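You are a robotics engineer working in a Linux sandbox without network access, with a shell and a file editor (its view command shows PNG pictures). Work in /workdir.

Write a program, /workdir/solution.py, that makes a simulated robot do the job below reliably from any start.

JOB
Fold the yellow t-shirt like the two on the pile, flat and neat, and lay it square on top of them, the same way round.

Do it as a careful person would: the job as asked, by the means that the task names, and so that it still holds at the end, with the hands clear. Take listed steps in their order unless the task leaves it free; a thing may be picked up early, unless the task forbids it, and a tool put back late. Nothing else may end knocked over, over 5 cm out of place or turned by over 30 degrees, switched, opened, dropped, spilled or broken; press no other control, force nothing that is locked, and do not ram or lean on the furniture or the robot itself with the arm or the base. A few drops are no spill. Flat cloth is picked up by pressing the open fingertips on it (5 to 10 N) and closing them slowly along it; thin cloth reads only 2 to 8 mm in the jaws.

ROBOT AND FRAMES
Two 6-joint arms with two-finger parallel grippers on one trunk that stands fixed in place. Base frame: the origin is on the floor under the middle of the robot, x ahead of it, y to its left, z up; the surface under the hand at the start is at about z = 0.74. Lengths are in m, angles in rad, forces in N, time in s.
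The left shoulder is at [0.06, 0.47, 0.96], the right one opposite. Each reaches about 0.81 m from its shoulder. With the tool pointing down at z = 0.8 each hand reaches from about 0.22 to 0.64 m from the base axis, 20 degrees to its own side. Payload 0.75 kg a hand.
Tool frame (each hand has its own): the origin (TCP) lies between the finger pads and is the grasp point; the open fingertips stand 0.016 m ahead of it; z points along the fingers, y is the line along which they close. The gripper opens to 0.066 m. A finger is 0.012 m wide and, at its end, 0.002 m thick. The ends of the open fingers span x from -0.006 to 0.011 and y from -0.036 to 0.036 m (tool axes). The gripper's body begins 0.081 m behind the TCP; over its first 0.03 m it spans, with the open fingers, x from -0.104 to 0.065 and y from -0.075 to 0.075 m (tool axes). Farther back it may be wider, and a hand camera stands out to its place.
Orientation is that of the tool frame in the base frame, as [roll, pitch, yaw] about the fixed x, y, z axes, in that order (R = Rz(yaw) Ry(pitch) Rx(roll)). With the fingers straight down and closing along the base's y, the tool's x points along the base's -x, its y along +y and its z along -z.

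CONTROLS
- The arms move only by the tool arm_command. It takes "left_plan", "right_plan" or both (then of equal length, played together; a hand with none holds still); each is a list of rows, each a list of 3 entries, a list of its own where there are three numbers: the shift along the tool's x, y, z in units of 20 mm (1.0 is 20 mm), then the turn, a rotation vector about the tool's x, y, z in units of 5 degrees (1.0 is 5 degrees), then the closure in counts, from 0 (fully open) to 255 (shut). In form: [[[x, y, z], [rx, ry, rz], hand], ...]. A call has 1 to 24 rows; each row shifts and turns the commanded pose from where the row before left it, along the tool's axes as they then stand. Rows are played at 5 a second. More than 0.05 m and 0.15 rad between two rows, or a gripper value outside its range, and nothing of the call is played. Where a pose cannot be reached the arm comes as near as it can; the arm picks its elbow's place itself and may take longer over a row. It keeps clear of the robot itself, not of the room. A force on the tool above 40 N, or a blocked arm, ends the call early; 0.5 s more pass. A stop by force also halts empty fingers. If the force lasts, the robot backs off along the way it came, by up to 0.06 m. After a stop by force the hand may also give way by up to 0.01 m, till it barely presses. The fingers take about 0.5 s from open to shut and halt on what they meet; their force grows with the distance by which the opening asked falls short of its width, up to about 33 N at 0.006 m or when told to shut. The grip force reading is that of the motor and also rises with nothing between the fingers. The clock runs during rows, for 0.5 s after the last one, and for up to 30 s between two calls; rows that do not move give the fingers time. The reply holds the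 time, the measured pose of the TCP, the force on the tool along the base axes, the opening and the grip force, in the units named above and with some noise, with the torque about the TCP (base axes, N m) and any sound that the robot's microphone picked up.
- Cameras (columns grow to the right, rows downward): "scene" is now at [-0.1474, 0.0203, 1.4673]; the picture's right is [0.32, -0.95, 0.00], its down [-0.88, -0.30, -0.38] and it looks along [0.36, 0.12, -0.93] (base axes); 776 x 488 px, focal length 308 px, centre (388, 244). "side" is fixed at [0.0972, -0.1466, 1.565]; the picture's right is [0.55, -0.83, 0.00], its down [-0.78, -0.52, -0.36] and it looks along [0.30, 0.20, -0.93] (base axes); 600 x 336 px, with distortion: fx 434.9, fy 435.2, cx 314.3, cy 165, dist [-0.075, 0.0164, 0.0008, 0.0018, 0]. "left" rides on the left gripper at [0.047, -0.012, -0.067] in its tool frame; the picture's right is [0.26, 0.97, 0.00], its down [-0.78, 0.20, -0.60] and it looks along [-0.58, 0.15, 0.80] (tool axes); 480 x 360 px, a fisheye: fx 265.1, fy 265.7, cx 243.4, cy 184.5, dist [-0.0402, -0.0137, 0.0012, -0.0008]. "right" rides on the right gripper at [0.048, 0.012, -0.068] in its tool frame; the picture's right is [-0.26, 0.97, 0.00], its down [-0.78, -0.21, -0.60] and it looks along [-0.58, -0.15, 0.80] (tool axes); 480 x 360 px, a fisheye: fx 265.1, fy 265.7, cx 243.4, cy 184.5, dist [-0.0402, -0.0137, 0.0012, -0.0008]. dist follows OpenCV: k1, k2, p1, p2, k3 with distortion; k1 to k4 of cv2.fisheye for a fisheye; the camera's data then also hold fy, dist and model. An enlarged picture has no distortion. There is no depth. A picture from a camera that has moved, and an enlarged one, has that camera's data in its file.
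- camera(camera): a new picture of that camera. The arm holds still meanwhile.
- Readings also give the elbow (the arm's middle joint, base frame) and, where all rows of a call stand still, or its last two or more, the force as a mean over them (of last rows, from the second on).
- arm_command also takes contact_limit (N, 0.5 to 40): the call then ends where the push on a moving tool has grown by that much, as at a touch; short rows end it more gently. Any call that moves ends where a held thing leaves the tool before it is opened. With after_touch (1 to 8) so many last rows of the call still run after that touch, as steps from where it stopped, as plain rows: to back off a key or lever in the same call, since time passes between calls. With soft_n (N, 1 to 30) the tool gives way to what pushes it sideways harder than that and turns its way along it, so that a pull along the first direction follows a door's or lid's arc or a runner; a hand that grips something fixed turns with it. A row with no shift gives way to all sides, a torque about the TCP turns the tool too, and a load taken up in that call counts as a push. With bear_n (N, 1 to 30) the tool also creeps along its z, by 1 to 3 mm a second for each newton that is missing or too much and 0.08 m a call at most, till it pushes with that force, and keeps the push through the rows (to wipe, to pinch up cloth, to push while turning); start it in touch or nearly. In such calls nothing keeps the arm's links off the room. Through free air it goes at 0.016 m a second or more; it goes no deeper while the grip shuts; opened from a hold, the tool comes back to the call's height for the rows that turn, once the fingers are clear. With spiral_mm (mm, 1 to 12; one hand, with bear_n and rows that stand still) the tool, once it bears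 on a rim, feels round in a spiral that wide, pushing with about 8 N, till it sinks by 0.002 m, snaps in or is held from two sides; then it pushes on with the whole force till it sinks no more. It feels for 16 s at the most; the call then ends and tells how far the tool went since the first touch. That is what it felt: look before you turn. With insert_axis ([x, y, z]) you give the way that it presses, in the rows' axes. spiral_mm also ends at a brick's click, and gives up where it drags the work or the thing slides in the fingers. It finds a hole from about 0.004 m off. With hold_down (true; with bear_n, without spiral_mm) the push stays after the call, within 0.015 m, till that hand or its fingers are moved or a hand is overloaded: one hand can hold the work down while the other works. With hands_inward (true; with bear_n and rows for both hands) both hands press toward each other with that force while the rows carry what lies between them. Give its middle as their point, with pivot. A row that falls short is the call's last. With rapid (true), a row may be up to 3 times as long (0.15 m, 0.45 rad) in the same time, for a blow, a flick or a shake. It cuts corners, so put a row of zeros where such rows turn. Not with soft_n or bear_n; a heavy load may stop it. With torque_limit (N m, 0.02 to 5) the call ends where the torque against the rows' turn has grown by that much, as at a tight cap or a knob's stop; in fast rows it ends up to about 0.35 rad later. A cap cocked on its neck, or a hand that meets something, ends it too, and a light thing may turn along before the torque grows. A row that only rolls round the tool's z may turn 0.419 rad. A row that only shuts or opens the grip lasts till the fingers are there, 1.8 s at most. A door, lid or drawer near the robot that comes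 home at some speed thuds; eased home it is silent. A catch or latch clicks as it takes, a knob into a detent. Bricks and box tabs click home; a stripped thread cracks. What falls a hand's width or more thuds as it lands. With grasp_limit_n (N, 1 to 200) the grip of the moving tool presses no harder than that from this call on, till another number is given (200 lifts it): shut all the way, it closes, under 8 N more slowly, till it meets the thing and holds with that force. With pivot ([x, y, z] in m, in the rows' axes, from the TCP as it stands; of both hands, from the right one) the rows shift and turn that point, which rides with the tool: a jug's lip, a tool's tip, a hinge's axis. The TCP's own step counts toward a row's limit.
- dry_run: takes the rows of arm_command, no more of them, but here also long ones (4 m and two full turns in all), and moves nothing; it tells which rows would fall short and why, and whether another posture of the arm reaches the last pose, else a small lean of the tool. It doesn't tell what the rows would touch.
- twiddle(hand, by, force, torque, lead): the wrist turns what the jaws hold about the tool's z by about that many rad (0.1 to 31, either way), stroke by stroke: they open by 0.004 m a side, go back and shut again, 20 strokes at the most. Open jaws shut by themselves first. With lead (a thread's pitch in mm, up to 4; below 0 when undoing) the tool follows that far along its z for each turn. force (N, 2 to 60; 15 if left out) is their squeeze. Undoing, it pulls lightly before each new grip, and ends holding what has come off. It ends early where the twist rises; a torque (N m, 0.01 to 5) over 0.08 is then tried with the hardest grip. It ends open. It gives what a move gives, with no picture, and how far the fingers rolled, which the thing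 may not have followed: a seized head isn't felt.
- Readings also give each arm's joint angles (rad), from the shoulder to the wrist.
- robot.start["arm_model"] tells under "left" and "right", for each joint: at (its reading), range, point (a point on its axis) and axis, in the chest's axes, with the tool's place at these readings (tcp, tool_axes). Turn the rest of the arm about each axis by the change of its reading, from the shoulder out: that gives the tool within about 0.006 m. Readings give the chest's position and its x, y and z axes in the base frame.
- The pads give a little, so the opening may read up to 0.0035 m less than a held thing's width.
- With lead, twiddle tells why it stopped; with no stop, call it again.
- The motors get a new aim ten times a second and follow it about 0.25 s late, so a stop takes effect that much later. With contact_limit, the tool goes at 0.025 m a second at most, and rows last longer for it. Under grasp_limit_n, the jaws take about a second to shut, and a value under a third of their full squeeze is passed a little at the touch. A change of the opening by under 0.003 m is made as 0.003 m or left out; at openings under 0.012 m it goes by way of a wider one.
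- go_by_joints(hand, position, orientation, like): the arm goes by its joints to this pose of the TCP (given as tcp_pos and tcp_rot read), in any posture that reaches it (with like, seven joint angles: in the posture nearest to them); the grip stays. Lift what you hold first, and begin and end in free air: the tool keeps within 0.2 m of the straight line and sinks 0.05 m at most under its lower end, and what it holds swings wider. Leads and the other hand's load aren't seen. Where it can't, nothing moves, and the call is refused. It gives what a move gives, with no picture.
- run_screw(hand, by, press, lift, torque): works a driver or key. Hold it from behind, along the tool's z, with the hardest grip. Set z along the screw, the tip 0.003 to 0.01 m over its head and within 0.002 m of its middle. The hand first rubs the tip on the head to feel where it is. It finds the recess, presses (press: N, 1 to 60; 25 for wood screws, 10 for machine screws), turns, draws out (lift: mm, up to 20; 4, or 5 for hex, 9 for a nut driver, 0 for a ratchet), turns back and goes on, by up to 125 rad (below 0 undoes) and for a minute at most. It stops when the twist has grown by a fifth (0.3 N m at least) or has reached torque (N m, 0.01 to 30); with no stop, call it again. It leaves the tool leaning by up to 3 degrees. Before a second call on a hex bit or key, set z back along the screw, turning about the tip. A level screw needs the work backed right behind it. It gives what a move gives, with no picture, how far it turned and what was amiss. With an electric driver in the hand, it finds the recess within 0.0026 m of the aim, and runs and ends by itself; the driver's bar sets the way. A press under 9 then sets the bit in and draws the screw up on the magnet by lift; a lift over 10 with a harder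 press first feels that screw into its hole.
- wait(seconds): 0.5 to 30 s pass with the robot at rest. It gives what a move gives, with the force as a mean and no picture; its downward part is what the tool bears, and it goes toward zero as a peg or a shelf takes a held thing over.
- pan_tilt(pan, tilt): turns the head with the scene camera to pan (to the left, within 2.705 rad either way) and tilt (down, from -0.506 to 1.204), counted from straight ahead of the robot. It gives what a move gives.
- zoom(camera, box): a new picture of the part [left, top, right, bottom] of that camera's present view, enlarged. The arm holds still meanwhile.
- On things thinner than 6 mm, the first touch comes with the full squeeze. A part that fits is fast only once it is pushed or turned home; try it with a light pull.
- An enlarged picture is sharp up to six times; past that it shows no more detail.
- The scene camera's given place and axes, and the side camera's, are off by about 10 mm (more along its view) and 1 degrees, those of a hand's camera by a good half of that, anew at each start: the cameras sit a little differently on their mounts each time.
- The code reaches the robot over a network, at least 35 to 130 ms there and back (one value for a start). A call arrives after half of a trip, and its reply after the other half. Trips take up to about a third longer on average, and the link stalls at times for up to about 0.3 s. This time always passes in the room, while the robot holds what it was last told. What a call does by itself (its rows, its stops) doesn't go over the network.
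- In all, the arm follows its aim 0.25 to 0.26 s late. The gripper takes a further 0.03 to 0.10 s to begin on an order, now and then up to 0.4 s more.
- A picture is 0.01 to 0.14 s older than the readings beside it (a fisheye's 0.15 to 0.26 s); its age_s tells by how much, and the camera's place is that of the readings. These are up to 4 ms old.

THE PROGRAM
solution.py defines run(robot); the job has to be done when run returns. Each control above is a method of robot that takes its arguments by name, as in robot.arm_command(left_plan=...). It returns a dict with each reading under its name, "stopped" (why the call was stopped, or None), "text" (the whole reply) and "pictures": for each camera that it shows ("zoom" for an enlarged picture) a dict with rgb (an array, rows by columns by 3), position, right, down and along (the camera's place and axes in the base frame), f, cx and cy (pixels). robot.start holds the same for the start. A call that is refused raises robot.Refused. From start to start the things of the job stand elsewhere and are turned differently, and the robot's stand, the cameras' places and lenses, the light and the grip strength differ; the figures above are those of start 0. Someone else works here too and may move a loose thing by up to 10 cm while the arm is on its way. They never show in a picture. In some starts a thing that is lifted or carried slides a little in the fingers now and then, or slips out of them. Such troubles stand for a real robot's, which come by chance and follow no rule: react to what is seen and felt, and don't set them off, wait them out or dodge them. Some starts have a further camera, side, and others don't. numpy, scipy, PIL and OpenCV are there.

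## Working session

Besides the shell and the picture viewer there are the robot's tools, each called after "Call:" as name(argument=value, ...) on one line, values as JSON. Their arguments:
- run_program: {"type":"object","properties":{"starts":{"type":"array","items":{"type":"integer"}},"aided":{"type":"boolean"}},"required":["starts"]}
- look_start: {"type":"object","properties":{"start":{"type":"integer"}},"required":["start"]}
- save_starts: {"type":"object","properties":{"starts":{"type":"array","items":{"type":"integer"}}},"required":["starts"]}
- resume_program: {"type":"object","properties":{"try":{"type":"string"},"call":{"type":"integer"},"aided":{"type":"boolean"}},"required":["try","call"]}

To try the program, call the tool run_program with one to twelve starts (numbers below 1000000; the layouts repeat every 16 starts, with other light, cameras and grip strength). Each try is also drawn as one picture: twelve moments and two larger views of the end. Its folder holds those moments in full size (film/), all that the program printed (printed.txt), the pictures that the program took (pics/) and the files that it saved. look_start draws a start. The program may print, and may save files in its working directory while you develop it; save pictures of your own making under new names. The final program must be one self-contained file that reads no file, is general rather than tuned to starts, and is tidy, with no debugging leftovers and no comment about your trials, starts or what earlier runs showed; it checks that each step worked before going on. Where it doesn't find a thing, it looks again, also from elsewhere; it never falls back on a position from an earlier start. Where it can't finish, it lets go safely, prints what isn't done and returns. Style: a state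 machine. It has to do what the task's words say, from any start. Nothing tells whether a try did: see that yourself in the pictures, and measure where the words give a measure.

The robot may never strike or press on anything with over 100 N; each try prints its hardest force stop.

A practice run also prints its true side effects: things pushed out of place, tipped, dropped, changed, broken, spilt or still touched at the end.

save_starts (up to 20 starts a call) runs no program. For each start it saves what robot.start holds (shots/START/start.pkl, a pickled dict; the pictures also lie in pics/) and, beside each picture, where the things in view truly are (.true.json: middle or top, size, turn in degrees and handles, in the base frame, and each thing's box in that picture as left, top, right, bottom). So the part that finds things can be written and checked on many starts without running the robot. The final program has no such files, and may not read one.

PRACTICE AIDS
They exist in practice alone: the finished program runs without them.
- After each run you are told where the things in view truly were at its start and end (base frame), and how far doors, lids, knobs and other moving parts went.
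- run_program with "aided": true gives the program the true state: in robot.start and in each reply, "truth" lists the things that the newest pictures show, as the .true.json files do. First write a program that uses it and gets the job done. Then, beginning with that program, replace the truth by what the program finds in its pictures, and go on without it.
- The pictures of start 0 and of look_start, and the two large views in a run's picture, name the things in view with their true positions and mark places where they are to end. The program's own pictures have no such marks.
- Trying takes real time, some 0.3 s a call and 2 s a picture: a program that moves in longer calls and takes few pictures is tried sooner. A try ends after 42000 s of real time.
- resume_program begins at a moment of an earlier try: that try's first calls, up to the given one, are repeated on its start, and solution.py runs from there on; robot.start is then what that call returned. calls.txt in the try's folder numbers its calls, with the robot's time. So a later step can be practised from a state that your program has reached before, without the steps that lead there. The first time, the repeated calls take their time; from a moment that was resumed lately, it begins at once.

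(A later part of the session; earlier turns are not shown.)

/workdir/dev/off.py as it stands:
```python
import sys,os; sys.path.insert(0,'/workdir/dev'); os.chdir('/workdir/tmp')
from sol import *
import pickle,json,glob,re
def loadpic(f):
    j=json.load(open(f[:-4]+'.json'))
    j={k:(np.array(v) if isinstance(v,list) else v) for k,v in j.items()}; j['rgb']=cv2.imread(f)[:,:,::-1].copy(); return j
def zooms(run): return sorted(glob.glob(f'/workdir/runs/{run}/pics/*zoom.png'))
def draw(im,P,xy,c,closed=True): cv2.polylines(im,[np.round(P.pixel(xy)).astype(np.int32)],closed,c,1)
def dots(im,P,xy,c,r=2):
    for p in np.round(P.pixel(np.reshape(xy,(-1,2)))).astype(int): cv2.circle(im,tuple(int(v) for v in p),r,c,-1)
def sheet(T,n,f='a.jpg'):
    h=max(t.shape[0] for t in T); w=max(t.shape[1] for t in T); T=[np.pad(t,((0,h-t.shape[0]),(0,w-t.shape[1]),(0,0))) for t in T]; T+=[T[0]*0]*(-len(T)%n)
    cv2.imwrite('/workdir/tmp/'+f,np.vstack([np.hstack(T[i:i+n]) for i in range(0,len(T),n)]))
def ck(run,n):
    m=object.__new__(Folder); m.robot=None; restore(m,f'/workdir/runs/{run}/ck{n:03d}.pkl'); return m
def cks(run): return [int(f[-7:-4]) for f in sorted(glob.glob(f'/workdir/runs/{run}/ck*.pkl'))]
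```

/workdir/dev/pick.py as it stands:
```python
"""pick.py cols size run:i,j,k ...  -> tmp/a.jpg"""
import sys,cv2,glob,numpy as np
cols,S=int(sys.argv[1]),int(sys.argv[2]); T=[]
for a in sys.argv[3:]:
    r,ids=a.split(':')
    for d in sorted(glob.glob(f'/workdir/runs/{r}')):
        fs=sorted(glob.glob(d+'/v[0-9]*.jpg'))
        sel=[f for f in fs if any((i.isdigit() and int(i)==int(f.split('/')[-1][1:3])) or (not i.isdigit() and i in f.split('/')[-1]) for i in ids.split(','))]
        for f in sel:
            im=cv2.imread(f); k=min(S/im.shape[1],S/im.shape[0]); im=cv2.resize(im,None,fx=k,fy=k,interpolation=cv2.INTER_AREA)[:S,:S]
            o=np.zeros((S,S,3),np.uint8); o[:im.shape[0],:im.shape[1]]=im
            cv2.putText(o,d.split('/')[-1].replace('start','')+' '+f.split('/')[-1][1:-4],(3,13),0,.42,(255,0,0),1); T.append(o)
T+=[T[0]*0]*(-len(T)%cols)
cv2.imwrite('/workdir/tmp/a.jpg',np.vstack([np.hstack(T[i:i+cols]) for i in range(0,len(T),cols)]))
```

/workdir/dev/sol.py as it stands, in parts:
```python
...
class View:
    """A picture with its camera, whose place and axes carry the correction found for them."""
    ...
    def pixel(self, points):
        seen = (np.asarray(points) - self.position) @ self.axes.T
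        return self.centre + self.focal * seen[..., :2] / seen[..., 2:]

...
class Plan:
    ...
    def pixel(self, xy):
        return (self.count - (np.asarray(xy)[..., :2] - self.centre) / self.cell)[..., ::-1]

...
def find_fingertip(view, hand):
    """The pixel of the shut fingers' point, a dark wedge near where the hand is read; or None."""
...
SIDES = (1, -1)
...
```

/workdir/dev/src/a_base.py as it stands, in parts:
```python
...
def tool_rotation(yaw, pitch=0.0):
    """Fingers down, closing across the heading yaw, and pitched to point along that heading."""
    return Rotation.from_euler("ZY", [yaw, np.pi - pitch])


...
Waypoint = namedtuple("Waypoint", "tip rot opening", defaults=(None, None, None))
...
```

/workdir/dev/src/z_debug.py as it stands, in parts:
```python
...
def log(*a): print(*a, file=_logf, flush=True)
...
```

Call:
run_program(starts=[25,16,19,22,29,30], aided=true)

```text
start 25: the program ran to its end; ended at 83 s after 59 calls; force stops 0; side effects: none; picture: runs/018_start25/film.png
truly, at the start (base frame, m): yellow t-shirt middle [0.379, -0.071, 0.763], its own corners (two of the hem, then the upper outer ends) [[0.293, -0.102, 0.742], [0.37, -0.151, 0.755], [0.445, -0.151, 0.752], [0.331, 0.025, 0.741]], the middle of its top edge [0.489, -0.091, 0.755], 24% lying open; folded blue t-shirt middle [0.375, -0.293, 0.77], turned -79.0 degrees; folded red t-shirt middle [0.379, -0.283, 0.75], turned -81.0 degrees
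truly, at the end (base frame, m): yellow t-shirt middle [0.362, -0.298, 0.795], its own corners (two of the hem, then the upper outer ends) [[0.424, -0.228, 0.795], [0.447, -0.317, 0.79], [0.436, -0.374, 0.784], [0.393, -0.291, 0.802]], the middle of its top edge [0.464, -0.282, 0.787], 29% lying open; folded blue t-shirt middle [0.375, -0.293, 0.77], turned -79.0 degrees; folded red t-shirt middle [0.379, -0.283, 0.75], turned -81.0 degrees

start 16: the program ran to its end; ended at 76 s after 59 calls; force stops 0; side effects: none; picture: runs/018_start16/film.png
truly, at the start (base frame, m): yellow t-shirt middle [0.369, -0.062, 0.763], its own corners (two of the hem, then the upper outer ends) [[0.282, -0.093, 0.742], [0.359, -0.142, 0.755], [0.434, -0.143, 0.752], [0.322, 0.035, 0.741]], the middle of its top edge [0.479, -0.083, 0.755], 24% lying open; folded blue t-shirt middle [0.355, -0.245, 0.77], turned -97.0 degrees; folded red t-shirt middle [0.36, -0.241, 0.75], turned -100.0 degrees
truly, at the end (base frame, m): yellow t-shirt middle [0.337, -0.245, 0.794], its own corners (two of the hem, then the upper outer ends) [[0.418, -0.174, 0.782], [0.407, -0.3, 0.79], [0.386, -0.258, 0.796], [0.372, -0.213, 0.79]], the middle of its top edge [0.422, -0.27, 0.785], 31% lying open; folded blue t-shirt middle [0.355, -0.245, 0.77], turned -97.0 degrees; folded red t-shirt middle [0.36, -0.241, 0.75], turned -100.0 degrees

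start 19: the program ran to its end; ended at 111 s after 81 calls; force stops 0; side effects: none; picture: runs/018_start19/film.png
truly, at the start (base frame, m): yellow t-shirt middle [0.335, 0.007, 0.763], its own corners (two of the hem, then the upper outer ends) [[0.244, 0.0, 0.742], [0.305, -0.068, 0.755], [0.377, -0.089, 0.752], [0.315, 0.112, 0.741]], the middle of its top edge [0.436, -0.042, 0.755], 24% lying open; folded blue t-shirt middle [0.345, -0.295, 0.77], turned -80.0 degrees; folded red t-shirt middle [0.349, -0.286, 0.75], turned -83.0 degrees
truly, at the end (base frame, m): yellow t-shirt middle [0.327, -0.304, 0.791], its own corners (two of the hem, then the upper outer ends) [[0.403, -0.209, 0.795], [0.4, -0.349, 0.785], [0.368, -0.358, 0.793], [0.348, -0.223, 0.79]], the middle of its top edge [0.425, -0.281, 0.788], 34% lying open; folded blue t-shirt middle [0.345, -0.295, 0.77], turned -80.0 degrees; folded red t-shirt middle [0.349, -0.286, 0.75], turned -83.0 degrees

start 22: the program ran to its end; ended at 79 s after 59 calls; force stops 0; side effects: none; picture: runs/018_start22/film.png
truly, at the start (base frame, m): yellow t-shirt middle [0.414, 0.078, 0.763], its own corners (two of the hem, then the upper outer ends) [[0.341, 0.023, 0.742], [0.429, -0.002, 0.755], [0.501, 0.02, 0.751], [0.341, 0.156, 0.741]], the middle of its top edge [0.526, 0.091, 0.755], 24% lying open; folded blue t-shirt middle [0.403, -0.187, 0.77], turned -103.0 degrees; folded red t-shirt middle [0.407, -0.183, 0.75], turned -106.0 degrees
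truly, at the end (base frame, m): yellow t-shirt middle [0.386, -0.199, 0.784], its own corners (two of the hem, then the upper outer ends) [[0.49, -0.105, 0.775], [0.427, -0.296, 0.753], [0.432, -0.27, 0.79], [0.475, -0.104, 0.756]], the middle of its top edge [0.485, -0.25, 0.782], 40% lying open; folded blue t-shirt middle [0.403, -0.187, 0.77], turned -103.0 degrees

start 29: the program ran to its end; ended at 53 s after 44 calls; force stops 0; side effects: none; picture: runs/018_start29/film.png
truly, at the start (base frame, m): yellow t-shirt middle [0.327, 0.021, 0.763], its own corners (two of the hem, then the upper outer ends) [[0.236, 0.013, 0.742], [0.298, -0.055, 0.755], [0.37, -0.074, 0.752], [0.305, 0.126, 0.741]], the middle of its top edge [0.429, -0.027, 0.755], 24% lying open; folded blue t-shirt middle [0.348, -0.272, 0.77], turned -72.0 degrees; folded red t-shirt middle [0.351, -0.261, 0.75], turned -75.0 degrees
truly, at the end (base frame, m): yellow t-shirt middle [0.327, 0.021, 0.763], its own corners (two of the hem, then the upper outer ends) [[0.236, 0.013, 0.742], [0.298, -0.055, 0.755], [0.37, -0.074, 0.752], [0.305, 0.126, 0.741]], the middle of its top edge [0.429, -0.027, 0.755], 24% lying open; folded blue t-shirt middle [0.348, -0.272, 0.77], turned -72.0 degrees; folded red t-shirt middle [0.351, -0.261, 0.75], turned -75.0 degrees

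start 30: the program ran to its end; ended at 54 s after 44 calls; force stops 0; side effects: none; picture: runs/018_start30/film.png
truly, at the start (base frame, m): yellow t-shirt middle [0.432, -0.044, 0.763], its own corners (two of the hem, then the upper outer ends) [[0.341, -0.05, 0.742], [0.401, -0.119, 0.755], [0.471, -0.138, 0.753], [0.413, 0.062, 0.741]], the middle of its top edge [0.532, -0.095, 0.755], 23% lying open; folded blue t-shirt middle [0.449, -0.237, 0.77], turned -83.0 degrees; folded red t-shirt middle [0.454, -0.228, 0.75], turned -85.0 degrees
truly, at the end (base frame, m): yellow t-shirt middle [0.432, -0.044, 0.763], its own corners (two of the hem, then the upper outer ends) [[0.341, -0.05, 0.742], [0.401, -0.119, 0.755], [0.471, -0.138, 0.753], [0.413, 0.062, 0.741]], the middle of its top edge [0.532, -0.095, 0.755], 23% lying open; folded blue t-shirt middle [0.449, -0.237, 0.77], turned -83.0 degrees; folded red t-shirt middle [0.454, -0.228, 0.75], turned -85.0 degrees
```

```bash
cd /workdir; for s in 25 16 19 22 29 30; do echo "=== $s"; grep -v "^  \. " runs/018_start$s/log.txt | grep -v "pinch left\|truth look" | cut -c1-330; done; python3 dev/pick.py 6 300 018_start25:assess,held,check_strip,packet,check_pile 018_start16:assess,held,check_strip,packet,check_pile 018_start22:assess,held,check_strip,packet,check_pile
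```

```text
=== 25
STATE survey call=0 t=0.0 real=0
   camera 4 [ 0.006  0.009 -0.018  0.012  0.019 -0.002] {'left': array([0.   , 0.005]), 'right': array([-0.001, -0.006])} 0.0019220869343810755
STATE assess call=8 t=8.9 real=19
   hem 0.43 area 0.030 print False frame [0.296 0.227] [ 0.113 -0.994]
   upper 0.33
STATE open_heap call=12 t=12.0 real=29
STATE spread call=16 t=20.2 real=114
   spot [0.53 0.  ] [1. 0.]
STATE lay_open call=25 t=28.7 real=258
STATE assess call=27 t=34.3 real=322
   hem 0.96 area 0.075 print True frame [0.726 0.004] [-1.     0.006]
   collar 0.0117 at [0.014 0.12 ] [-1.     0.006]
STATE hang_by_crease call=31 t=37.1 real=330
   option 1 right 0.62 0.02 [ 0.64 -0.15] [-0.819  0.574]
   option -1 left 0.64 0.00 [0.65 0.06] [-1.  0.]
STATE tuck_sides call=35 t=46.0 real=380
   span 0.3417392460059253 asked 0.339
STATE lay_strip call=38 t=49.3 real=423
STATE check_strip call=41 t=56.2 real=498
   strip [0.166 0.375] [0.668 0.076] [-0.999 -0.035] ends 0.027 0.400
   edge 1 [72. 77. 81. 82. 85. 84. 82. 80. 80. 77. 74. 70.]
   edge -1 [53. 87. 84. 78. 76. 75. 75. 76. 77. 78. 80. 82.]
STATE take_strip call=45 t=60.1 real=508
STATE lay_on_pile call=49 t=68.2 real=579
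STATE check_pile call=56 t=78.8 real=765
   TRUE on pile: corners [[-95.0, 98.0], [75.0, 96.0], [65.0, -84.0], [-99.0, -44.0]] centre [ 2. 14.] neck [  6. -89.] own [[-54.0, -61.0], [37.0, -66.0], [91.0, -44.0], [1.0, -18.0]] top 0.824 pile [0.375, -0.293, 0.77] -79.0
   result size [0.189 0.204] off [-0.003 -0.001] turn -2.0000000000000027 [-0.1   -0.112] [0.096 0.1  ] pile [0.169 0.183]
=== 16
STATE survey call=0 t=0.0 real=0
   camera 4 [ 0.009  0.016 -0.004  0.01  -0.004 -0.   ] {'left': array([0.005, 0.003]), 'right': array([-0.006, -0.005])} 0.0042447098489069275
STATE assess call=8 t=7.9 real=17
   hem 0.42 area 0.030 print False frame [0.293 0.236] [ 0.105 -0.995]
   upper 0.32
STATE open_heap call=12 t=11.0 real=25
STATE spread call=16 t=18.8 real=118
   spot [0.53 0.04] [1. 0.]
STATE lay_open call=25 t=26.3 real=264
STATE assess call=27 t=31.6 real=328
   hem 0.93 area 0.082 print True frame [0.723 0.039] [-0.997  0.073]
   collar 0.0095 at [0.01  0.096] [-0.997  0.073]
STATE hang_by_crease call=31 t=34.4 real=339
   option 1 right 0.97 0.02 [ 0.62 -0.13] [-0.707  0.707]
   option -1 left 1.01 0.00 [0.65 0.06] [-1.  0.]
STATE tuck_sides call=35 t=42.9 real=395
   span 0.32981356125262334 asked 0.331
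STATE lay_strip call=38 t=45.8 real=438
STATE check_strip call=41 t=52.1 real=511
   strip [0.197 0.369] [0.663 0.066] [-1.  0.] ends 0.031 0.387
   edge 1 [92. 96. 98. 98. 98. 98. 97. 97. 96. 96. 95. 93.]
   edge -1 [ 64. 100.  94.  79.  72.  72.  73.  76.  82.  91. 100. 109.]
STATE take_strip call=45 t=55.8 real=521
STATE lay_on_pile call=49 t=62.9 real=583
STATE check_pile call=56 t=72.7 real=748
   TRUE on pile: corners [[85.0, 96.0], [109.0, -68.0], [-95.0, -64.0], [-97.0, 99.0]] centre [ 2. 18.] neck [ 17. -70.] own [[-78.0, -54.0], [48.0, -58.0], [9.0, -32.0], [-34.0, -13.0]] top 0.817 pile [0.355, -0.245, 0.77] -97.0
   result size [0.215 0.187] off [-0.002  0.009] turn 2.0000000000000027 [-0.113 -0.091] [0.108 0.105] pile [0.168 0.184]
=== 19
STATE survey call=0 t=0.0 real=0
   camera 4 [-0.008 -0.003  0.    -0.002 -0.008  0.013] {'left': array([-0.001,  0.004]), 'right': array([ 0.002, -0.003])} 0.0031867957175271025
STATE assess call=8 t=7.9 real=17
   hem 0.40 area 0.029 print False frame [0.316 0.32 ] [-0.111 -0.994]
   upper 0.31
STATE open_heap call=12 t=10.8 real=25
STATE spread call=16 t=17.8 real=93
   spot [ 0.53 -0.01] [1. 0.]
STATE lay_open call=25 t=25.2 real=230
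STATE assess call=27 t=30.6 real=305
   hem 0.95 area 0.071 print True frame [ 0.741 -0.004] [-1.   -0.01]
   collar 0.0080 at [0.014 0.144] [-1.   -0.01]
STATE hang_by_crease call=31 t=33.1 real=317
   option 1 right 0.59 0.02 [ 0.66 -0.04] [-1.  0.]
   option -1 left 0.69 0.00 [0.65 0.06] [-1.  0.]
   FAILED the right hand holds no cloth
STATE recover call=35 t=41.1 real=367
STATE assess call=38 t=47.4 real=447
   hem 0.92 area 0.072 print True frame [0.739 0.001] [-1.    -0.015]
   collar 0.0078 at [0.018 0.141] [-1.    -0.015]
STATE hang_by_crease call=42 t=50.7 real=457
   option 1 right 0.59 0.02 [ 0.66 -0.04] [-1.  0.]
   option -1 left 0.74 0.00 [0.65 0.06] [-1.  0.]
   FAILED the right hand holds no cloth
STATE recover call=46 t=58.8 real=507
STATE assess call=49 t=65.5 real=590
   hem 0.87 area 0.074 print True frame [0.734 0.012] [-0.999 -0.037]
   collar 0.0072 at [0.023 0.135] [-0.999 -0.037]
STATE hang_by_crease call=53 t=68.9 real=605
   option 1 right 0.59 0.02 [ 0.66 -0.04] [-1.  0.]
   option -1 left 0.74 0.00 [0.65 0.06] [-1.  0.]
STATE tuck_sides call=57 t=76.9 real=652
   span 0.34480703036458393 asked 0.347
STATE lay_strip call=60 t=80.0 real=702
STATE check_strip call=63 t=86.5 real=772
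   strip [0.206 0.393] [0.679 0.068] [-1.    -0.026] ends 0.025 0.409
   edge 1 [ 91.  96. 102. 105. 105. 103. 101.  98.  90.  84.  76.  68.]
   edge -1 [ 78. 108. 103. 102. 102. 103. 104. 103. 101. 100.  99. 100.]
STATE take_strip call=67 t=90.2 real=781
STATE lay_on_pile call=71 t=97.3 real=828
STATE check_pile call=78 t=106.9 real=994
   TRUE on pile: corners [[-110.0, 106.0], [107.0, 94.0], [123.0, -41.0], [-82.0, -66.0]] centre [ 6. 19.] neck [  0. -81.] own [[-75.0, -72.0], [63.0, -45.0], [66.0, -12.0], [-70.0, -15.0]] top 0.817 pile [0.345, -0.295, 0.77] -80.0
   result size [0.232 0.188] off [-0.001  0.006] turn 2.4999999999999973 [-0.121 -0.094] [0.12  0.103] pile [0.166 0.181]
=== 22
STATE survey call=0 t=0.0 real=0
   camera 4 [ 0.01  -0.008 -0.007 -0.009  0.001 -0.001] {'left': array([-0.002,  0.002]), 'right': array([ 0.001, -0.001])} 0.001624470941329478
STATE assess call=8 t=8.2 real=17
   hem 0.43 area 0.031 print False frame [0.253 0.341] [ 0.391 -0.92 ]
   upper 0.33
STATE open_heap call=12 t=11.3 real=25
STATE spread call=16 t=19.2 real=90
   spot [0.53 0.14] [1. 0.]
STATE lay_open call=25 t=27.2 real=212
STATE assess call=27 t=32.8 real=288
   hem 0.93 area 0.085 print True frame [0.716 0.135] [-0.999  0.052]
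   collar 0.0126 at [0.006 0.086] [-0.999  0.052]
STATE hang_by_crease call=31 t=35.7 real=297
   option 1 left 1.03 0.00 [0.65 0.12] [-1.  0.]
STATE tuck_sides call=35 t=43.6 real=353
   span 0.3271283633917575 asked 0.331
STATE lay_strip call=38 t=46.3 real=396
STATE check_strip call=41 t=53.4 real=503
   strip [0.222 0.377] [0.645 0.122] [-1.  0.] ends 0.009 0.388
   edge 1 [108. 109. 102. 100. 103. 103. 105. 108. 110. 111. 113. 121.]
   edge -1 [108. 110. 108. 107. 109. 110. 111. 111. 111. 111. 113. 117.]
STATE take_strip call=45 t=57.1 real=514
STATE lay_on_pile call=49 t=65.2 real=579
STATE check_pile call=56 t=75.5 real=736
   TRUE on pile: corners [[114.0, 101.0], [130.0, -67.0], [-124.0, -57.0], [-108.0, 93.0]] centre [16. 14.] neck [ 43. -94.] own [[-99.0, -66.0], [101.0, -48.0], [74.0, -47.0], [-97.0, -51.0]] top 0.814 pile [0.403, -0.187, 0.77] -103.0
   result size [0.243 0.196] off [0.001 0.003] turn -4.999999999999995 [-0.127 -0.108] [0.13  0.102] pile [0.17  0.184]
=== 29
STATE survey call=0 t=0.0 real=0
   camera 4 [-0.058 -0.016 -0.063  0.063 -0.102 -0.013] {'left': array([-0.008,  0.004]), 'right': array([ 0.026, -0.002])} 0.039443669054164965
   FAILED the fingertips were not seen clearly
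STATE recover call=8 t=8.4 real=18
STATE survey call=12 t=16.1 real=32
   camera 4 [-0.062 -0.016 -0.063  0.066 -0.106 -0.015] {'left': array([-0.007,  0.004]), 'right': array([ 0.025, -0.002])} 0.038971656421700945
   FAILED the fingertips were not seen clearly
STATE recover call=20 t=23.0 real=49
STATE survey call=24 t=30.8 real=64
   camera 4 [-0.062 -0.018 -0.063  0.064 -0.106 -0.011] {'left': array([-0.008,  0.004]), 'right': array([ 0.026, -0.001])} 0.03939665549474589
   FAILED the fingertips were not seen clearly
STATE recover call=32 t=37.7 real=85
STATE survey call=36 t=45.5 real=102
   camera 4 [-0.063 -0.016 -0.062  0.063 -0.106 -0.012] {'left': array([-0.008,  0.004]), 'right': array([ 0.026, -0.002])} 0.03923541665897453
   FAILED the fingertips were not seen clearly
=== 30
STATE survey call=0 t=0.0 real=0
   camera 4 [ 0.038  0.001 -0.024 -0.002  0.025  0.002] {'left': array([0.002, 0.001]), 'right': array([-0.005, -0.001])} 0.009259601711251151
   FAILED the fingertips were not seen clearly
STATE recover call=8 t=8.3 real=18
STATE survey call=12 t=16.4 real=31
   camera 4 [ 0.044  0.002 -0.026 -0.002  0.026  0.   ] {'left': array([0.002, 0.001]), 'right': array([-0.007, -0.001])} 0.010415351768894096
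   FAILED the fingertips were not seen clearly
STATE recover call=20 t=23.2 real=48
STATE survey call=24 t=31.4 real=65
   camera 4 [ 0.035  0.001 -0.021 -0.001  0.024  0.001] {'left': array([0.001, 0.002]), 'right': array([-0.004, -0.002])} 0.008218380716511832
   FAILED the fingertips were not seen clearly
STATE recover call=32 t=38.1 real=85
STATE survey call=36 t=47.1 real=104
   camera 4 [ 0.033  0.001 -0.021 -0.001  0.023 -0.001] {'left': array([0.002, 0.001]), 'right': array([-0.005, -0.002])} 0.008317315656465353
   FAILED the fingertips were not seen clearly
```

View /workdir/tmp/a.jpg

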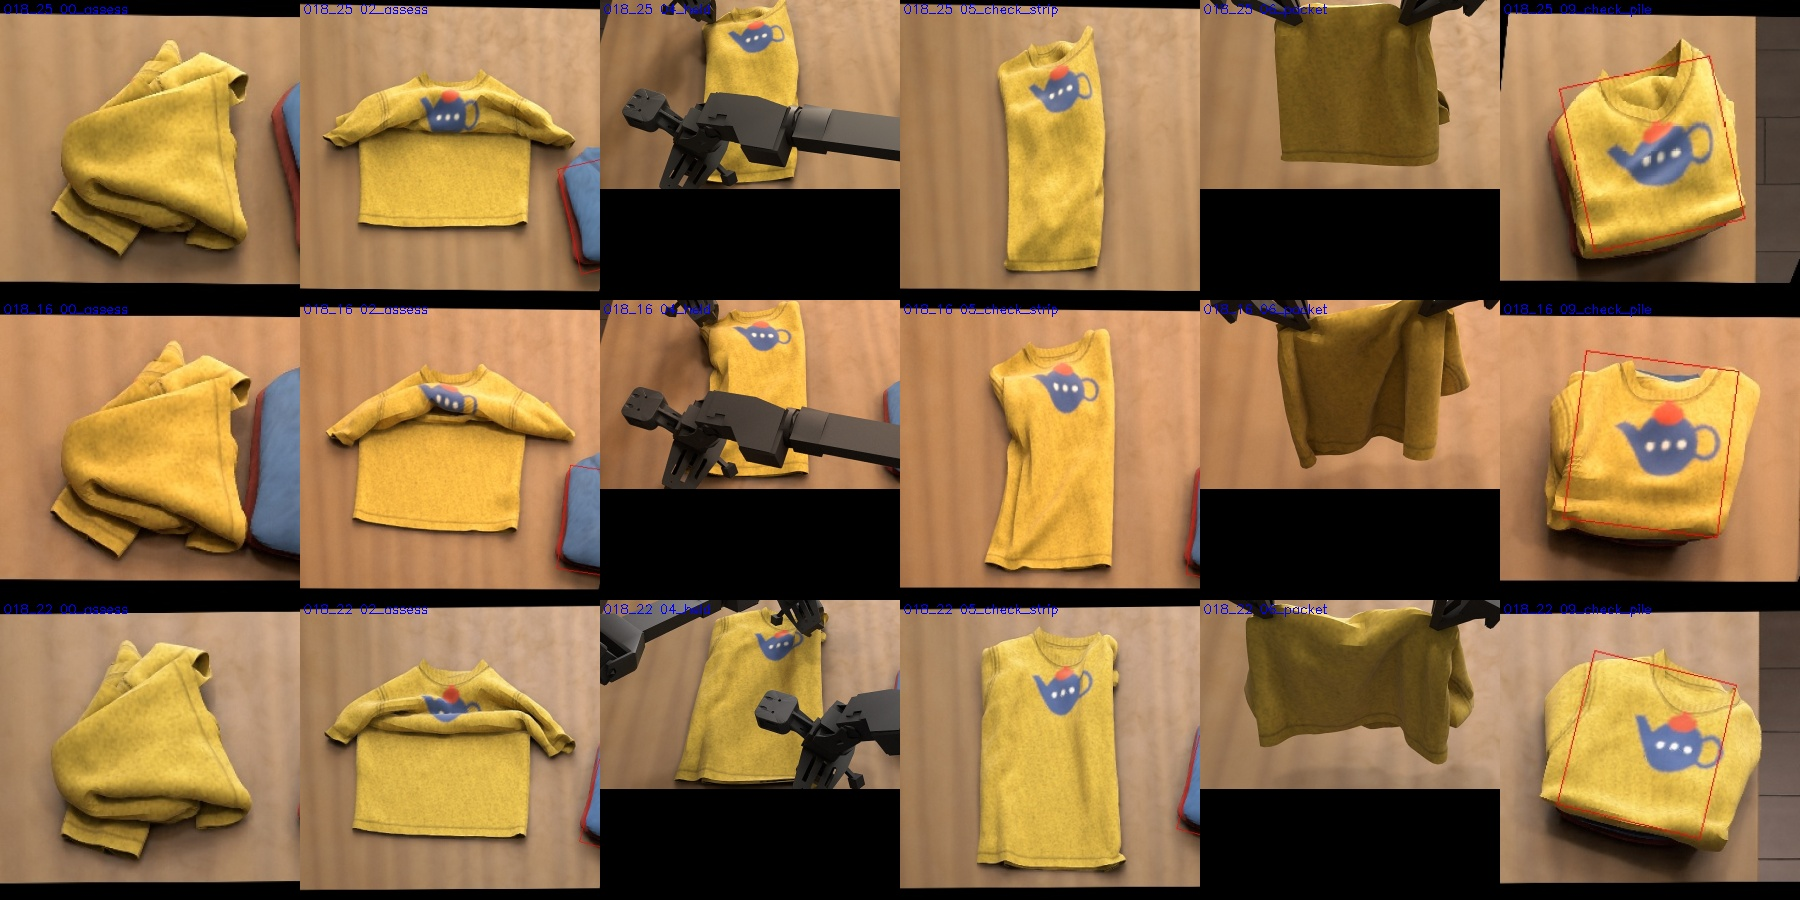

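```bash
cd /workdir; for s in 25 16 19 22; do echo "=== $s"; awk '/STATE hang_by_crease/,/STATE check_strip/' runs/018_start$s/log.txt | grep -v option | cut -c1-260; done; python3 dev/pick.py 6 300 018_start19:assess,crease,held,check_strip,packet,check_pile 018_start25:crease 018_start16:crease 018_start22:crease; cp tmp/a.jpg tmp/b.jpg; python3 - <<'E'
import sys; sys.path.insert(0,'/workdir/dev')
from off import *
T=[]
for r in ('018_start29','018_start30'):
    z=zooms(r); T+=[cv2.resize(cv2.imread(f),None,fx=.7,fy=.7) for f in z[:3]]
sheet(T,3)
E
```

```text
=== 25
STATE hang_by_crease call=31 t=37.1 real=330
   pinch left meet [0.564 0.08 ] place [0.581 0.088] cost 0.48 fingers [ 0.115 -0.474 -0.873] y [ 0.919  0.385 -0.088] right meet [0.367 0.095] place [0.346 0.1  ] cost 0.16 fingers [ 0.186  0.354 -0.916] y [-0.96   0.265 -0.092]
  . t=42.0 real=338 n=15 l:[0.578 0.089 0.79 ] lag[-2  1  5] F[-9  5  3] o=36.0 r:[0.347 0.097 0.786] lag[ 1 -4  1] F[ -6 -15   2] o=44.2
  . t=43.5 real=348 n=3 l:[0.581 0.087 0.743] lag[-1  0  3] F[-5  4  4] o=36.0 r:[0.348 0.1   0.745] lag[ 2 -3  5] F[-4 -9  8] o=44.2
  . t=46.0 real=380 n=9 l:[0.563 0.08  0.754] lag[ -3   0 -16] F[ 16 -10  -6] o=1.8 r:[0.364 0.092 0.749] lag[ -3  -6 -21] F[ 4  8 -8] o=1.8
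STATE tuck_sides call=35 t=46.0 real=380
  . t=47.0 real=393 n=2 l:[0.561 0.081 0.799] lag[ -5   1 -21] F[ 3 -2 -7] o=1.8 r:[0.364 0.092 0.798] lag[ -3  -5 -22] F[ 1  2 -6] o=1.8
  . t=49.3 real=420 n=7 l:[0.623 0.087 1.063] lag[  5  -1 -17] F[ 22 -13   6] o=1.8 r:[0.281 0.09  1.065] lag[  2   2 -15] F[-1  0 -5] o=1.8
   span 0.3417392460059253 asked 0.339
STATE lay_strip call=38 t=49.3 real=423
  . t=53.9 real=474 n=19 l:[0.614 0.146 0.744] lag[ -4  -1 -11] F[ 22 -11  -4] o=1.8 r:[0.281 0.144 0.756] lag[ 2 -3  1] F[ -6 -18   2] o=1.8
  . t=56.2 real=498 n=6 l:[0.639 0.146 0.814] lag[ -4  -1 -21] F[ 5 -3 -6] o=21.7 r:[0.253 0.141 0.813] lag[ -1  -6 -22] F[ 0  2 -6] o=21.7
STATE check_strip call=41 t=56.2 real=498
=== 16
STATE hang_by_crease call=31 t=34.4 real=339
   pinch left meet [0.583 0.128] place [0.6   0.135] cost 0.58 fingers [ 0.083 -0.48  -0.873] y [ 0.943  0.322 -0.088] right meet [0.372 0.154] place [0.351 0.16 ] cost 0.43 fingers [ 0.284  0.583 -0.761] y [-0.932  0.354 -0.076]
  . t=39.1 real=347 n=16 l:[0.596 0.135 0.784] lag[-3  0 -1] F[-14   6   4] o=36.0 r:[0.355 0.154 0.784] lag[ 4 -6 -1] F[ -6 -14   4] o=44.4
  . t=40.5 real=359 n=3 l:[0.6   0.134 0.745] lag[-2 -1  5] F[-16   8  10] o=35.6 r:[0.355 0.162 0.749] lag[ 6 -3  9] F[ -6 -16  10] o=44.4
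  . t=42.9 real=395 n=9 l:[0.582 0.13  0.758] lag[ -3   2 -12] F[17 -8 -7] o=2.0 r:[0.37  0.154 0.751] lag[  0  -4 -19] F[ 8 16 -8] o=2.0
STATE tuck_sides call=35 t=42.9 real=395
  . t=43.8 real=408 n=2 l:[0.579 0.131 0.802] lag[ -6   3 -18] F[ 4 -2 -6] o=2.0 r:[0.37  0.155 0.799] lag[  1  -3 -21] F[ 5  9 -6] o=2.0
  . t=45.8 real=436 n=7 l:[0.617 0.089 1.063] lag[  3   1 -17] F[ 20 -12   6] o=2.0 r:[0.287 0.091 1.067] lag[  4   3 -13] F[ 6 15  5] o=2.0
   span 0.32981356125262334 asked 0.331
STATE lay_strip call=38 t=45.8 real=438
  . t=50.3 real=486 n=19 l:[0.608 0.149 0.745] lag[ -6   2 -10] F[ 22 -11  -4] o=2.0 r:[0.285 0.143 0.755] lag[ 2 -4  0] F[ -6 -18   3] o=2.0
  . t=52.1 real=511 n=6 l:[0.632 0.147 0.814] lag[ -7   0 -21] F[ 2 -1 -6] o=22.0 r:[0.261 0.141 0.814] lag[  3  -6 -21] F[ 1  4 -6] o=22.0
STATE check_strip call=41 t=52.1 real=511
=== 19
STATE hang_by_crease call=31 t=33.1 real=317
   pinch left meet [0.561 0.069] place [0.577 0.077] cost 0.54 fingers [ 0.122 -0.472 -0.873] y [ 0.913  0.399 -0.088] right meet [0.381 0.081] place [0.36  0.086] cost 0.16 fingers [ 0.16   0.266 -0.951] y [-0.966  0.241 -0.095]
  . t=37.5 real=325 n=15 l:[0.573 0.076 0.781] lag[-4 -1 -4] F[-17  11   2] o=36.2 r:[0.359 0.08  0.784] lag[-1 -6 -1] F[ -8 -16   3] o=44.2
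  . t=38.8 real=335 n=3 l:[0.577 0.074 0.742] lag[-4 -3  2] F[-18  11   7] o=35.8 r:[0.361 0.084 0.743] lag[ 0 -5  3] F[ -9 -18   7] o=44.2
  . t=41.1 real=367 n=9 l:[0.561 0.069 0.755] lag[ -3   0 -15] F[ 18 -12  -8] o=2.2 r:[0.379 0.079 0.748] lag[ -3  -6 -22] F[ 0  0 -6] o=0.0
   FAILED the right hand holds no cloth
STATE recover call=35 t=41.1 real=367
  . t=42.5 real=383 n=1 r:[0.378 0.079 0.748] lag[ -4  -6 -22] F[3 6 0] o=31.9
  . t=46.2 real=432 n=16 r:[ 0.236 -0.497  1.01 ] lag[-4  3  0] F[-3  2 -6] o=31.9
  . t=47.4 real=447 n=2 l:[0.56  0.07  0.764] lag[ -4   0 -16] F[ 20 -13  -8] o=32.3
STATE assess call=38 t=47.4 real=447
  . t=50.7 real=454 n=14 l:[0.24  0.496 1.005] lag[ 0 -4 -5] F[ 0  0 -4] o=32.3 r:[ 0.236 -0.498  1.011] lag[-4  2  1] F[-2  2 -5] o=31.9
   truth look [[0.36, 0.138, 0.742], [0.363, -0.15, 0.747], [0.487, -0.222, 0.744], [0.534, 0.195, 0.741]] [0.597, -0.023, 0.742] open 0.61 top 0.775 corners [[0.36, 0.138], [0.363, -0.15], [0.487, -0.222], [0.538, 0.21]]
   hem 0.92 area 0.072 print True frame [0.739 0.001] [-1.    -0.015]
   collar 0.0078 at [0.018 0.141] [-1.    -0.015]
STATE hang_by_crease call=42 t=50.7 real=457
   pinch left meet [0.569 0.069] place [0.585 0.077] cost 0.56 fingers [ 0.163 -0.547 -0.821] y [ 0.915  0.396 -0.082] right meet [0.38  0.084] place [0.359 0.089] cost 0.18 fingers [ 0.178  0.358 -0.916] y [-0.965  0.245 -0.092]
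  . t=55.1 real=465 n=15 l:[0.581 0.081 0.786] lag[-5  3  1] F[-12   6   3] o=36.3 r:[0.357 0.085 0.787] lag[-1 -4  2] F[ -7 -14   2] o=43.9
  . t=56.5 real=475 n=3 l:[0.588 0.077 0.742] lag[-1  2  2] F[-8  5  3] o=36.3 r:[0.359 0.089 0.743] lag[-1 -2  3] F[ -9 -18   8] o=44.1
  . t=58.8 real=507 n=9 l:[0.57  0.067 0.755] lag[ -3   0 -15] F[ 17 -10  -7] o=2.2 r:[0.379 0.085 0.755] lag[ -2  -2 -15] F[ 9 15 -7] o=0.4
   FAILED the right hand holds no cloth
STATE recover call=46 t=58.8 real=507
  . t=60.6 real=529 n=1 r:[0.379 0.085 0.755] lag[ -2  -2 -15] F[ 7 10 -1] o=32.4
  . t=64.3 real=576 n=16 r:[ 0.24  -0.497  1.003] lag[ 0  3 -7] F[-4  2 -5] o=32.4
  . t=65.5 real=590 n=2 l:[0.566 0.067 0.762] lag[ -7   0 -18] F[12 -7 -7] o=32.3
STATE assess call=49 t=65.5 real=590
  . t=68.9 real=602 n=14 l:[0.239 0.499 1.004] lag[-1 -1 -6] F[ 1  0 -6] o=32.3 r:[ 0.24  -0.497  1.004] lag[ 0  3 -6] F[-2  3 -3] o=32.4
   truth look [[0.351, 0.135, 0.742], [0.361, -0.147, 0.748], [0.492, -0.217, 0.744], [0.541, 0.2, 0.741]] [0.597, -0.02, 0.742] open 0.63 top 0.774 corners [[0.351, 0.135], [0.361, -0.147], [0.492, -0.217], [0.544, 0.215]]
   hem 0.87 area 0.074 print True frame [0.734 0.012] [-0.999 -0.037]
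   collar 0.0072 at [0.023 0.135] [-0.999 -0.037]
STATE hang_by_crease call=53 t=68.9 real=605
   pinch left meet [0.573 0.072] place [0.589 0.081] cost 0.56 fingers [ 0.175 -0.543 -0.821] y [ 0.906  0.416 -0.082] right meet [0.376 0.088] place [0.354 0.092] cost 0.18 fingers [ 0.17   0.362 -0.916] y [-0.97   0.224 -0.092]
  . t=73.3 real=613 n=15 l:[0.585 0.084 0.784] lag[-4  3 -1] F[-14   8   3] o=36.2 r:[0.356 0.086 0.783] lag[ 2 -5 -2] F[ -8 -14   2] o=44.4
  . t=74.5 real=622 n=3 l:[0.589 0.081 0.742] lag[-3  3  2] F[-14   9   6] o=36.2 r:[0.355 0.092 0.743] lag[ 3 -4  3] F[ -7 -15   7] o=44.4
  . t=76.9 real=652 n=9 l:[0.571 0.07  0.754] lag[ -5   0 -16] F[ 17 -10  -8] o=1.9 r:[0.371 0.089 0.753] lag[ -3  -3 -17] F[10 17 -6] o=1.9
STATE tuck_sides call=57 t=76.9 real=652
  . t=78.0 real=673 n=2 l:[0.57  0.071 0.799] lag[ -6   0 -21] F[-2  0 -6] o=1.9 r:[0.37  0.087 0.798] lag[ -4  -4 -22] F[ 0 -1 -6] o=1.9
  . t=80.0 real=700 n=7 l:[0.624 0.083 1.052] lag[  2  -5 -28] F[ 0  0 -6] o=1.9 r:[0.28  0.088 1.067] lag[  5   0 -13] F[ 9 21  8] o=1.9
   span 0.34480703036458393 asked 0.347
STATE lay_strip call=60 t=80.0 real=702
  . t=84.7 real=753 n=19 l:[0.623 0.145 0.755] lag[ 1 -2  0] F[ 5 -3  1] o=1.9 r:[0.28  0.145 0.752] lag[ 5 -2 -3] F[ -7 -22   2] o=1.9
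  . t=86.5 real=772 n=6 l:[0.641 0.143 0.813] lag[ -6  -4 -22] F[ 24 -11  -3] o=21.9 r:[0.248 0.143 0.814] lag[ -2  -4 -21] F[ 0  0 -5] o=21.9
STATE check_strip call=63 t=86.5 real=772
=== 22
STATE hang_by_crease call=31 t=35.7 real=297
   pinch left meet [0.58  0.048] place [0.594 0.058] cost 0.90 fingers [ 0.247 -0.515 -0.821] y [ 0.841  0.534 -0.082] right meet [0.354 0.065] place [0.333 0.071] cost 0.13 fingers [ 0.177  0.255 -0.951] y [-0.949  0.301 -0.095]
  . t=39.9 real=304 n=14 l:[0.593 0.061 0.787] lag[-1  3  2] F[-16   9   3] o=36.6 r:[0.331 0.068 0.784] lag[-2 -3 -1] F[ -8 -14   2] o=43.8
  . t=41.2 real=316 n=3 l:[0.598 0.059 0.747] lag[2 2 7] F[-14   9   8] o=36.4 r:[0.332 0.071 0.74 ] lag[-1 -3  0] F[ -5 -14   5] o=43.8
  . t=43.6 real=353 n=9 l:[0.581 0.049 0.753] lag[  0   3 -17] F[ 16 -11  -6] o=3.8 r:[0.354 0.06  0.749] lag[ -1  -7 -21] F[ 0  2 -7] o=2.0
STATE tuck_sides call=35 t=43.6 real=353
  . t=44.5 real=368 n=2 l:[0.579 0.05  0.802] lag[ -2   4 -18] F[10 -7 -6] o=3.8 r:[0.353 0.06  0.799] lag[ -1  -7 -21] F[ 1  2 -6] o=2.0
  . t=46.3 real=394 n=6 l:[0.614 0.086 1.063] lag[  0  -6 -17] F[-3  1 -5] o=4.0 r:[0.287 0.092 1.068] lag[  4   0 -12] F[-3 -7 -6] o=2.0
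   span 0.3271283633917575 asked 0.331
STATE lay_strip call=38 t=46.3 real=396
  . t=51.5 real=475 n=20 l:[0.613 0.031 0.758] lag[-1 -2  3] F[-5  2  3] o=2.8 r:[0.28  0.03  0.746] lag[-3 -3 -9] F[ 5 13 -6] o=2.0
  . t=53.4 real=503 n=6 l:[0.636 0.035 0.81 ] lag[ -3   2 -25] F[-2  1 -5] o=21.6 r:[0.256 0.026 0.82 ] lag[ -2  -7 -15] F[ 0  1 -7] o=22.0
STATE check_strip call=41 t=53.4 real=503
```

View /workdir/tmp/b.jpg

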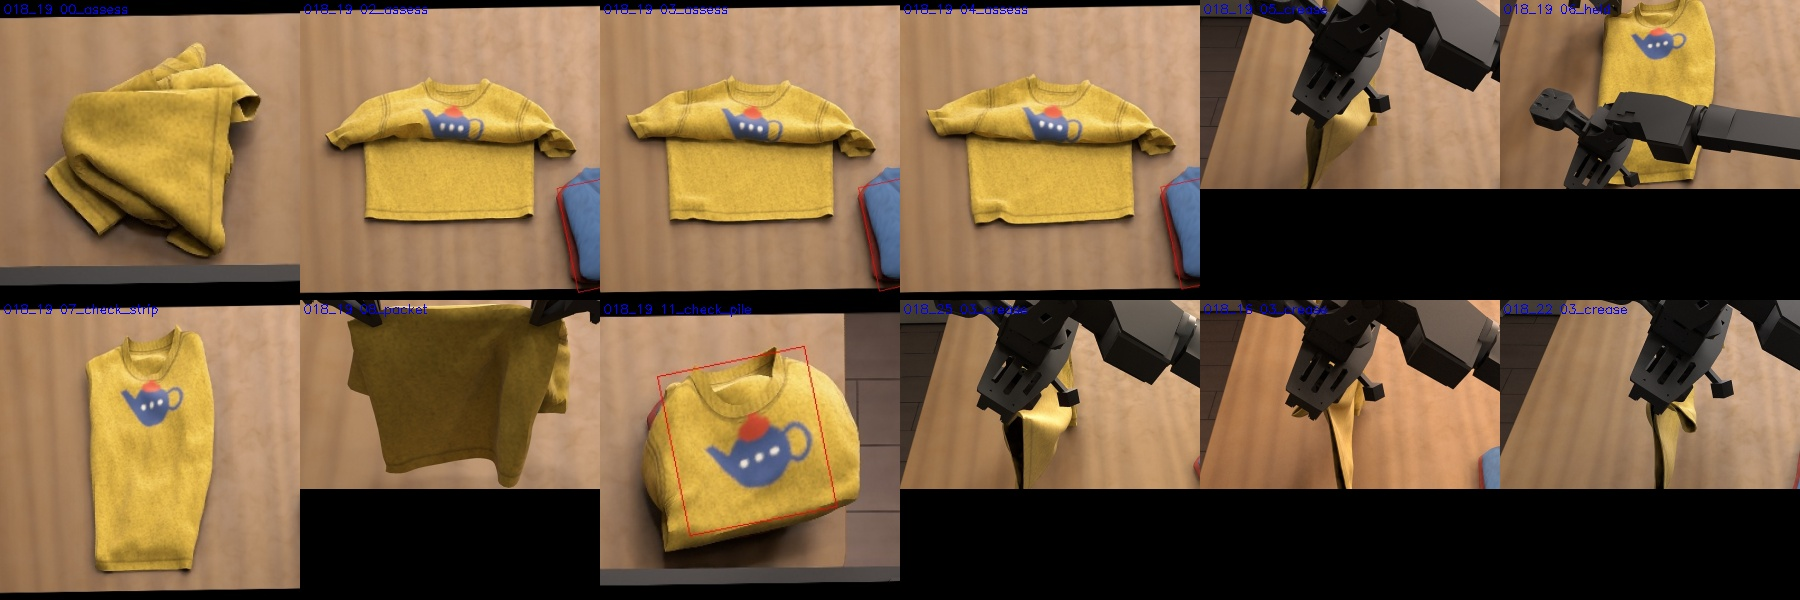

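View /workdir/tmp/a.jpg

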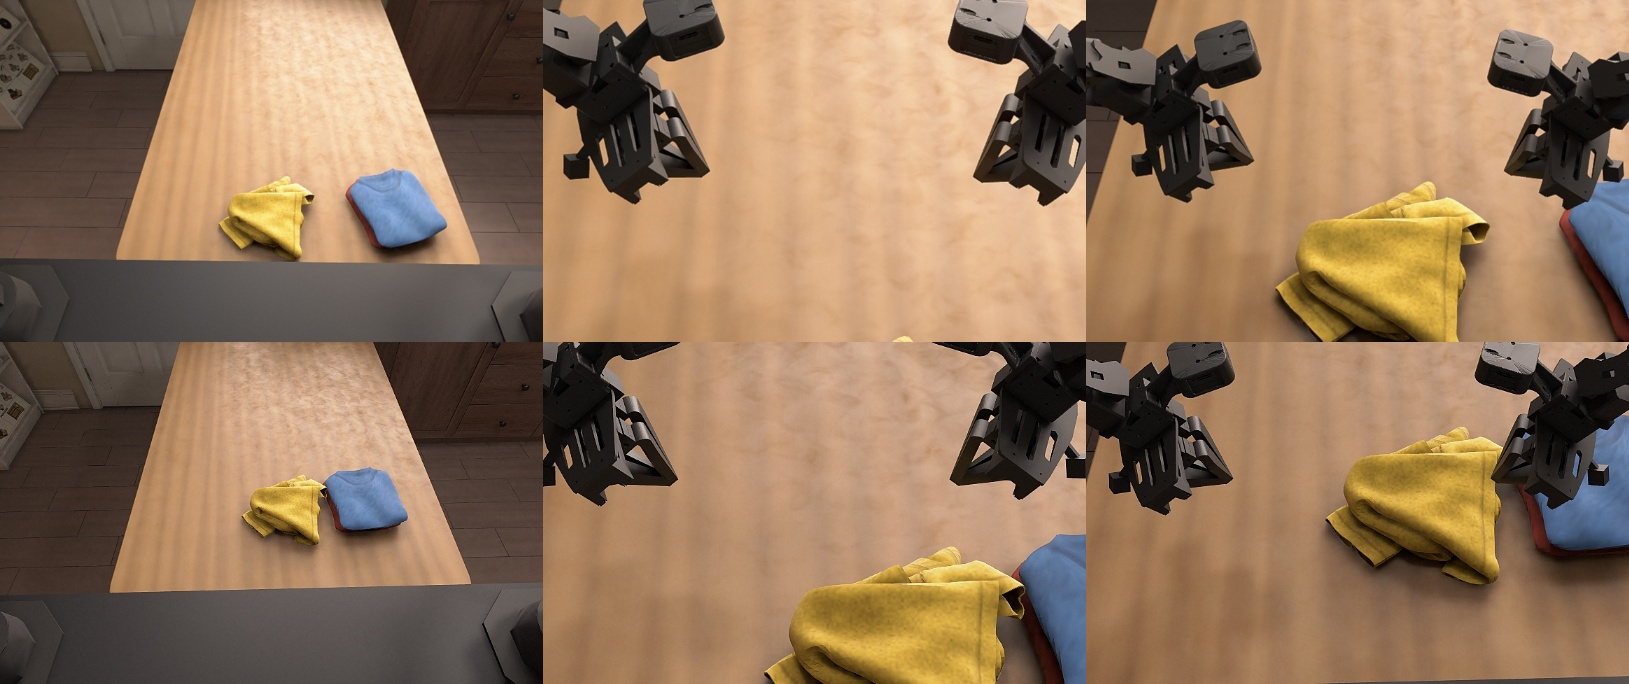

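```bash
cd /workdir; head -8 runs/018_start29/log.txt; cat > tmp/cal.py <<'E'
import sys; sys.path.insert(0,'/workdir/dev')
from off import *
T=[]
for r in sys.argv[1:]:
    L=[l for l in open(f'/workdir/runs/{r}/log.txt') if l.startswith('  . ')][1:3]
    for l,f in zip(L,zooms(r)[1:3]):
        tips=[np.array(x.split(),float) for x in re.findall(r'[lr]:\[([^\]]*)\]',l)]
        v=View(loadpic(f)); im=v.rgb.copy()
        for side,t in zip(SIDES,tips):
            p=find_fingertip(v,Waypoint(t,tool_rotation(-side*1.25,.6)))
            cv2.circle(im,tuple(int(x) for x in v.pixel(t)),3,(0,0,255),-1)
            if p is not None: cv2.circle(im,tuple(int(x) for x in p),3,(255,0,0),-1)
        T.append(im[:,:,::-1])
sheet(T,2)
E
python3 tmp/cal.py 018_start29 018_start30
```

```text
STATE survey call=0 t=0.0 real=0
  . t=3.8 real=6 n=9 l:[0.24  0.5   1.007] lag[ 0  0 -3] F[1 2 2] o=0.0 r:[ 0.24  -0.5    1.012] lag[0 0 2] F[ 2 -1  3] o=0.0
  . t=6.9 real=13 n=11 l:[0.517 0.142 0.861] lag[-3  2  1] F[-11   5   1] o=0.0 r:[ 0.519 -0.079  0.862] lag[-1  1  2] F[-10  -6   1] o=0.0
  . t=8.4 real=17 n=3 l:[0.382 0.158 0.857] lag[ 2 -2 -3] F[ 9 -5 -3] o=0.0 r:[ 0.381 -0.096  0.853] lag[ 1  4 -7] F[ 8  7 -4] o=0.0
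   camera 4 [-0.058 -0.016 -0.063  0.063 -0.102 -0.013] {'left': array([-0.008,  0.004]), 'right': array([ 0.026, -0.002])} 0.039443669054164965
   FAILED the fingertips were not seen clearly
STATE recover call=8 t=8.4 real=18
  . t=9.6 real=20 n=1 l:[0.382 0.159 0.858] lag[ 2 -1 -2] F[10 -6 -4] o=31.9
```

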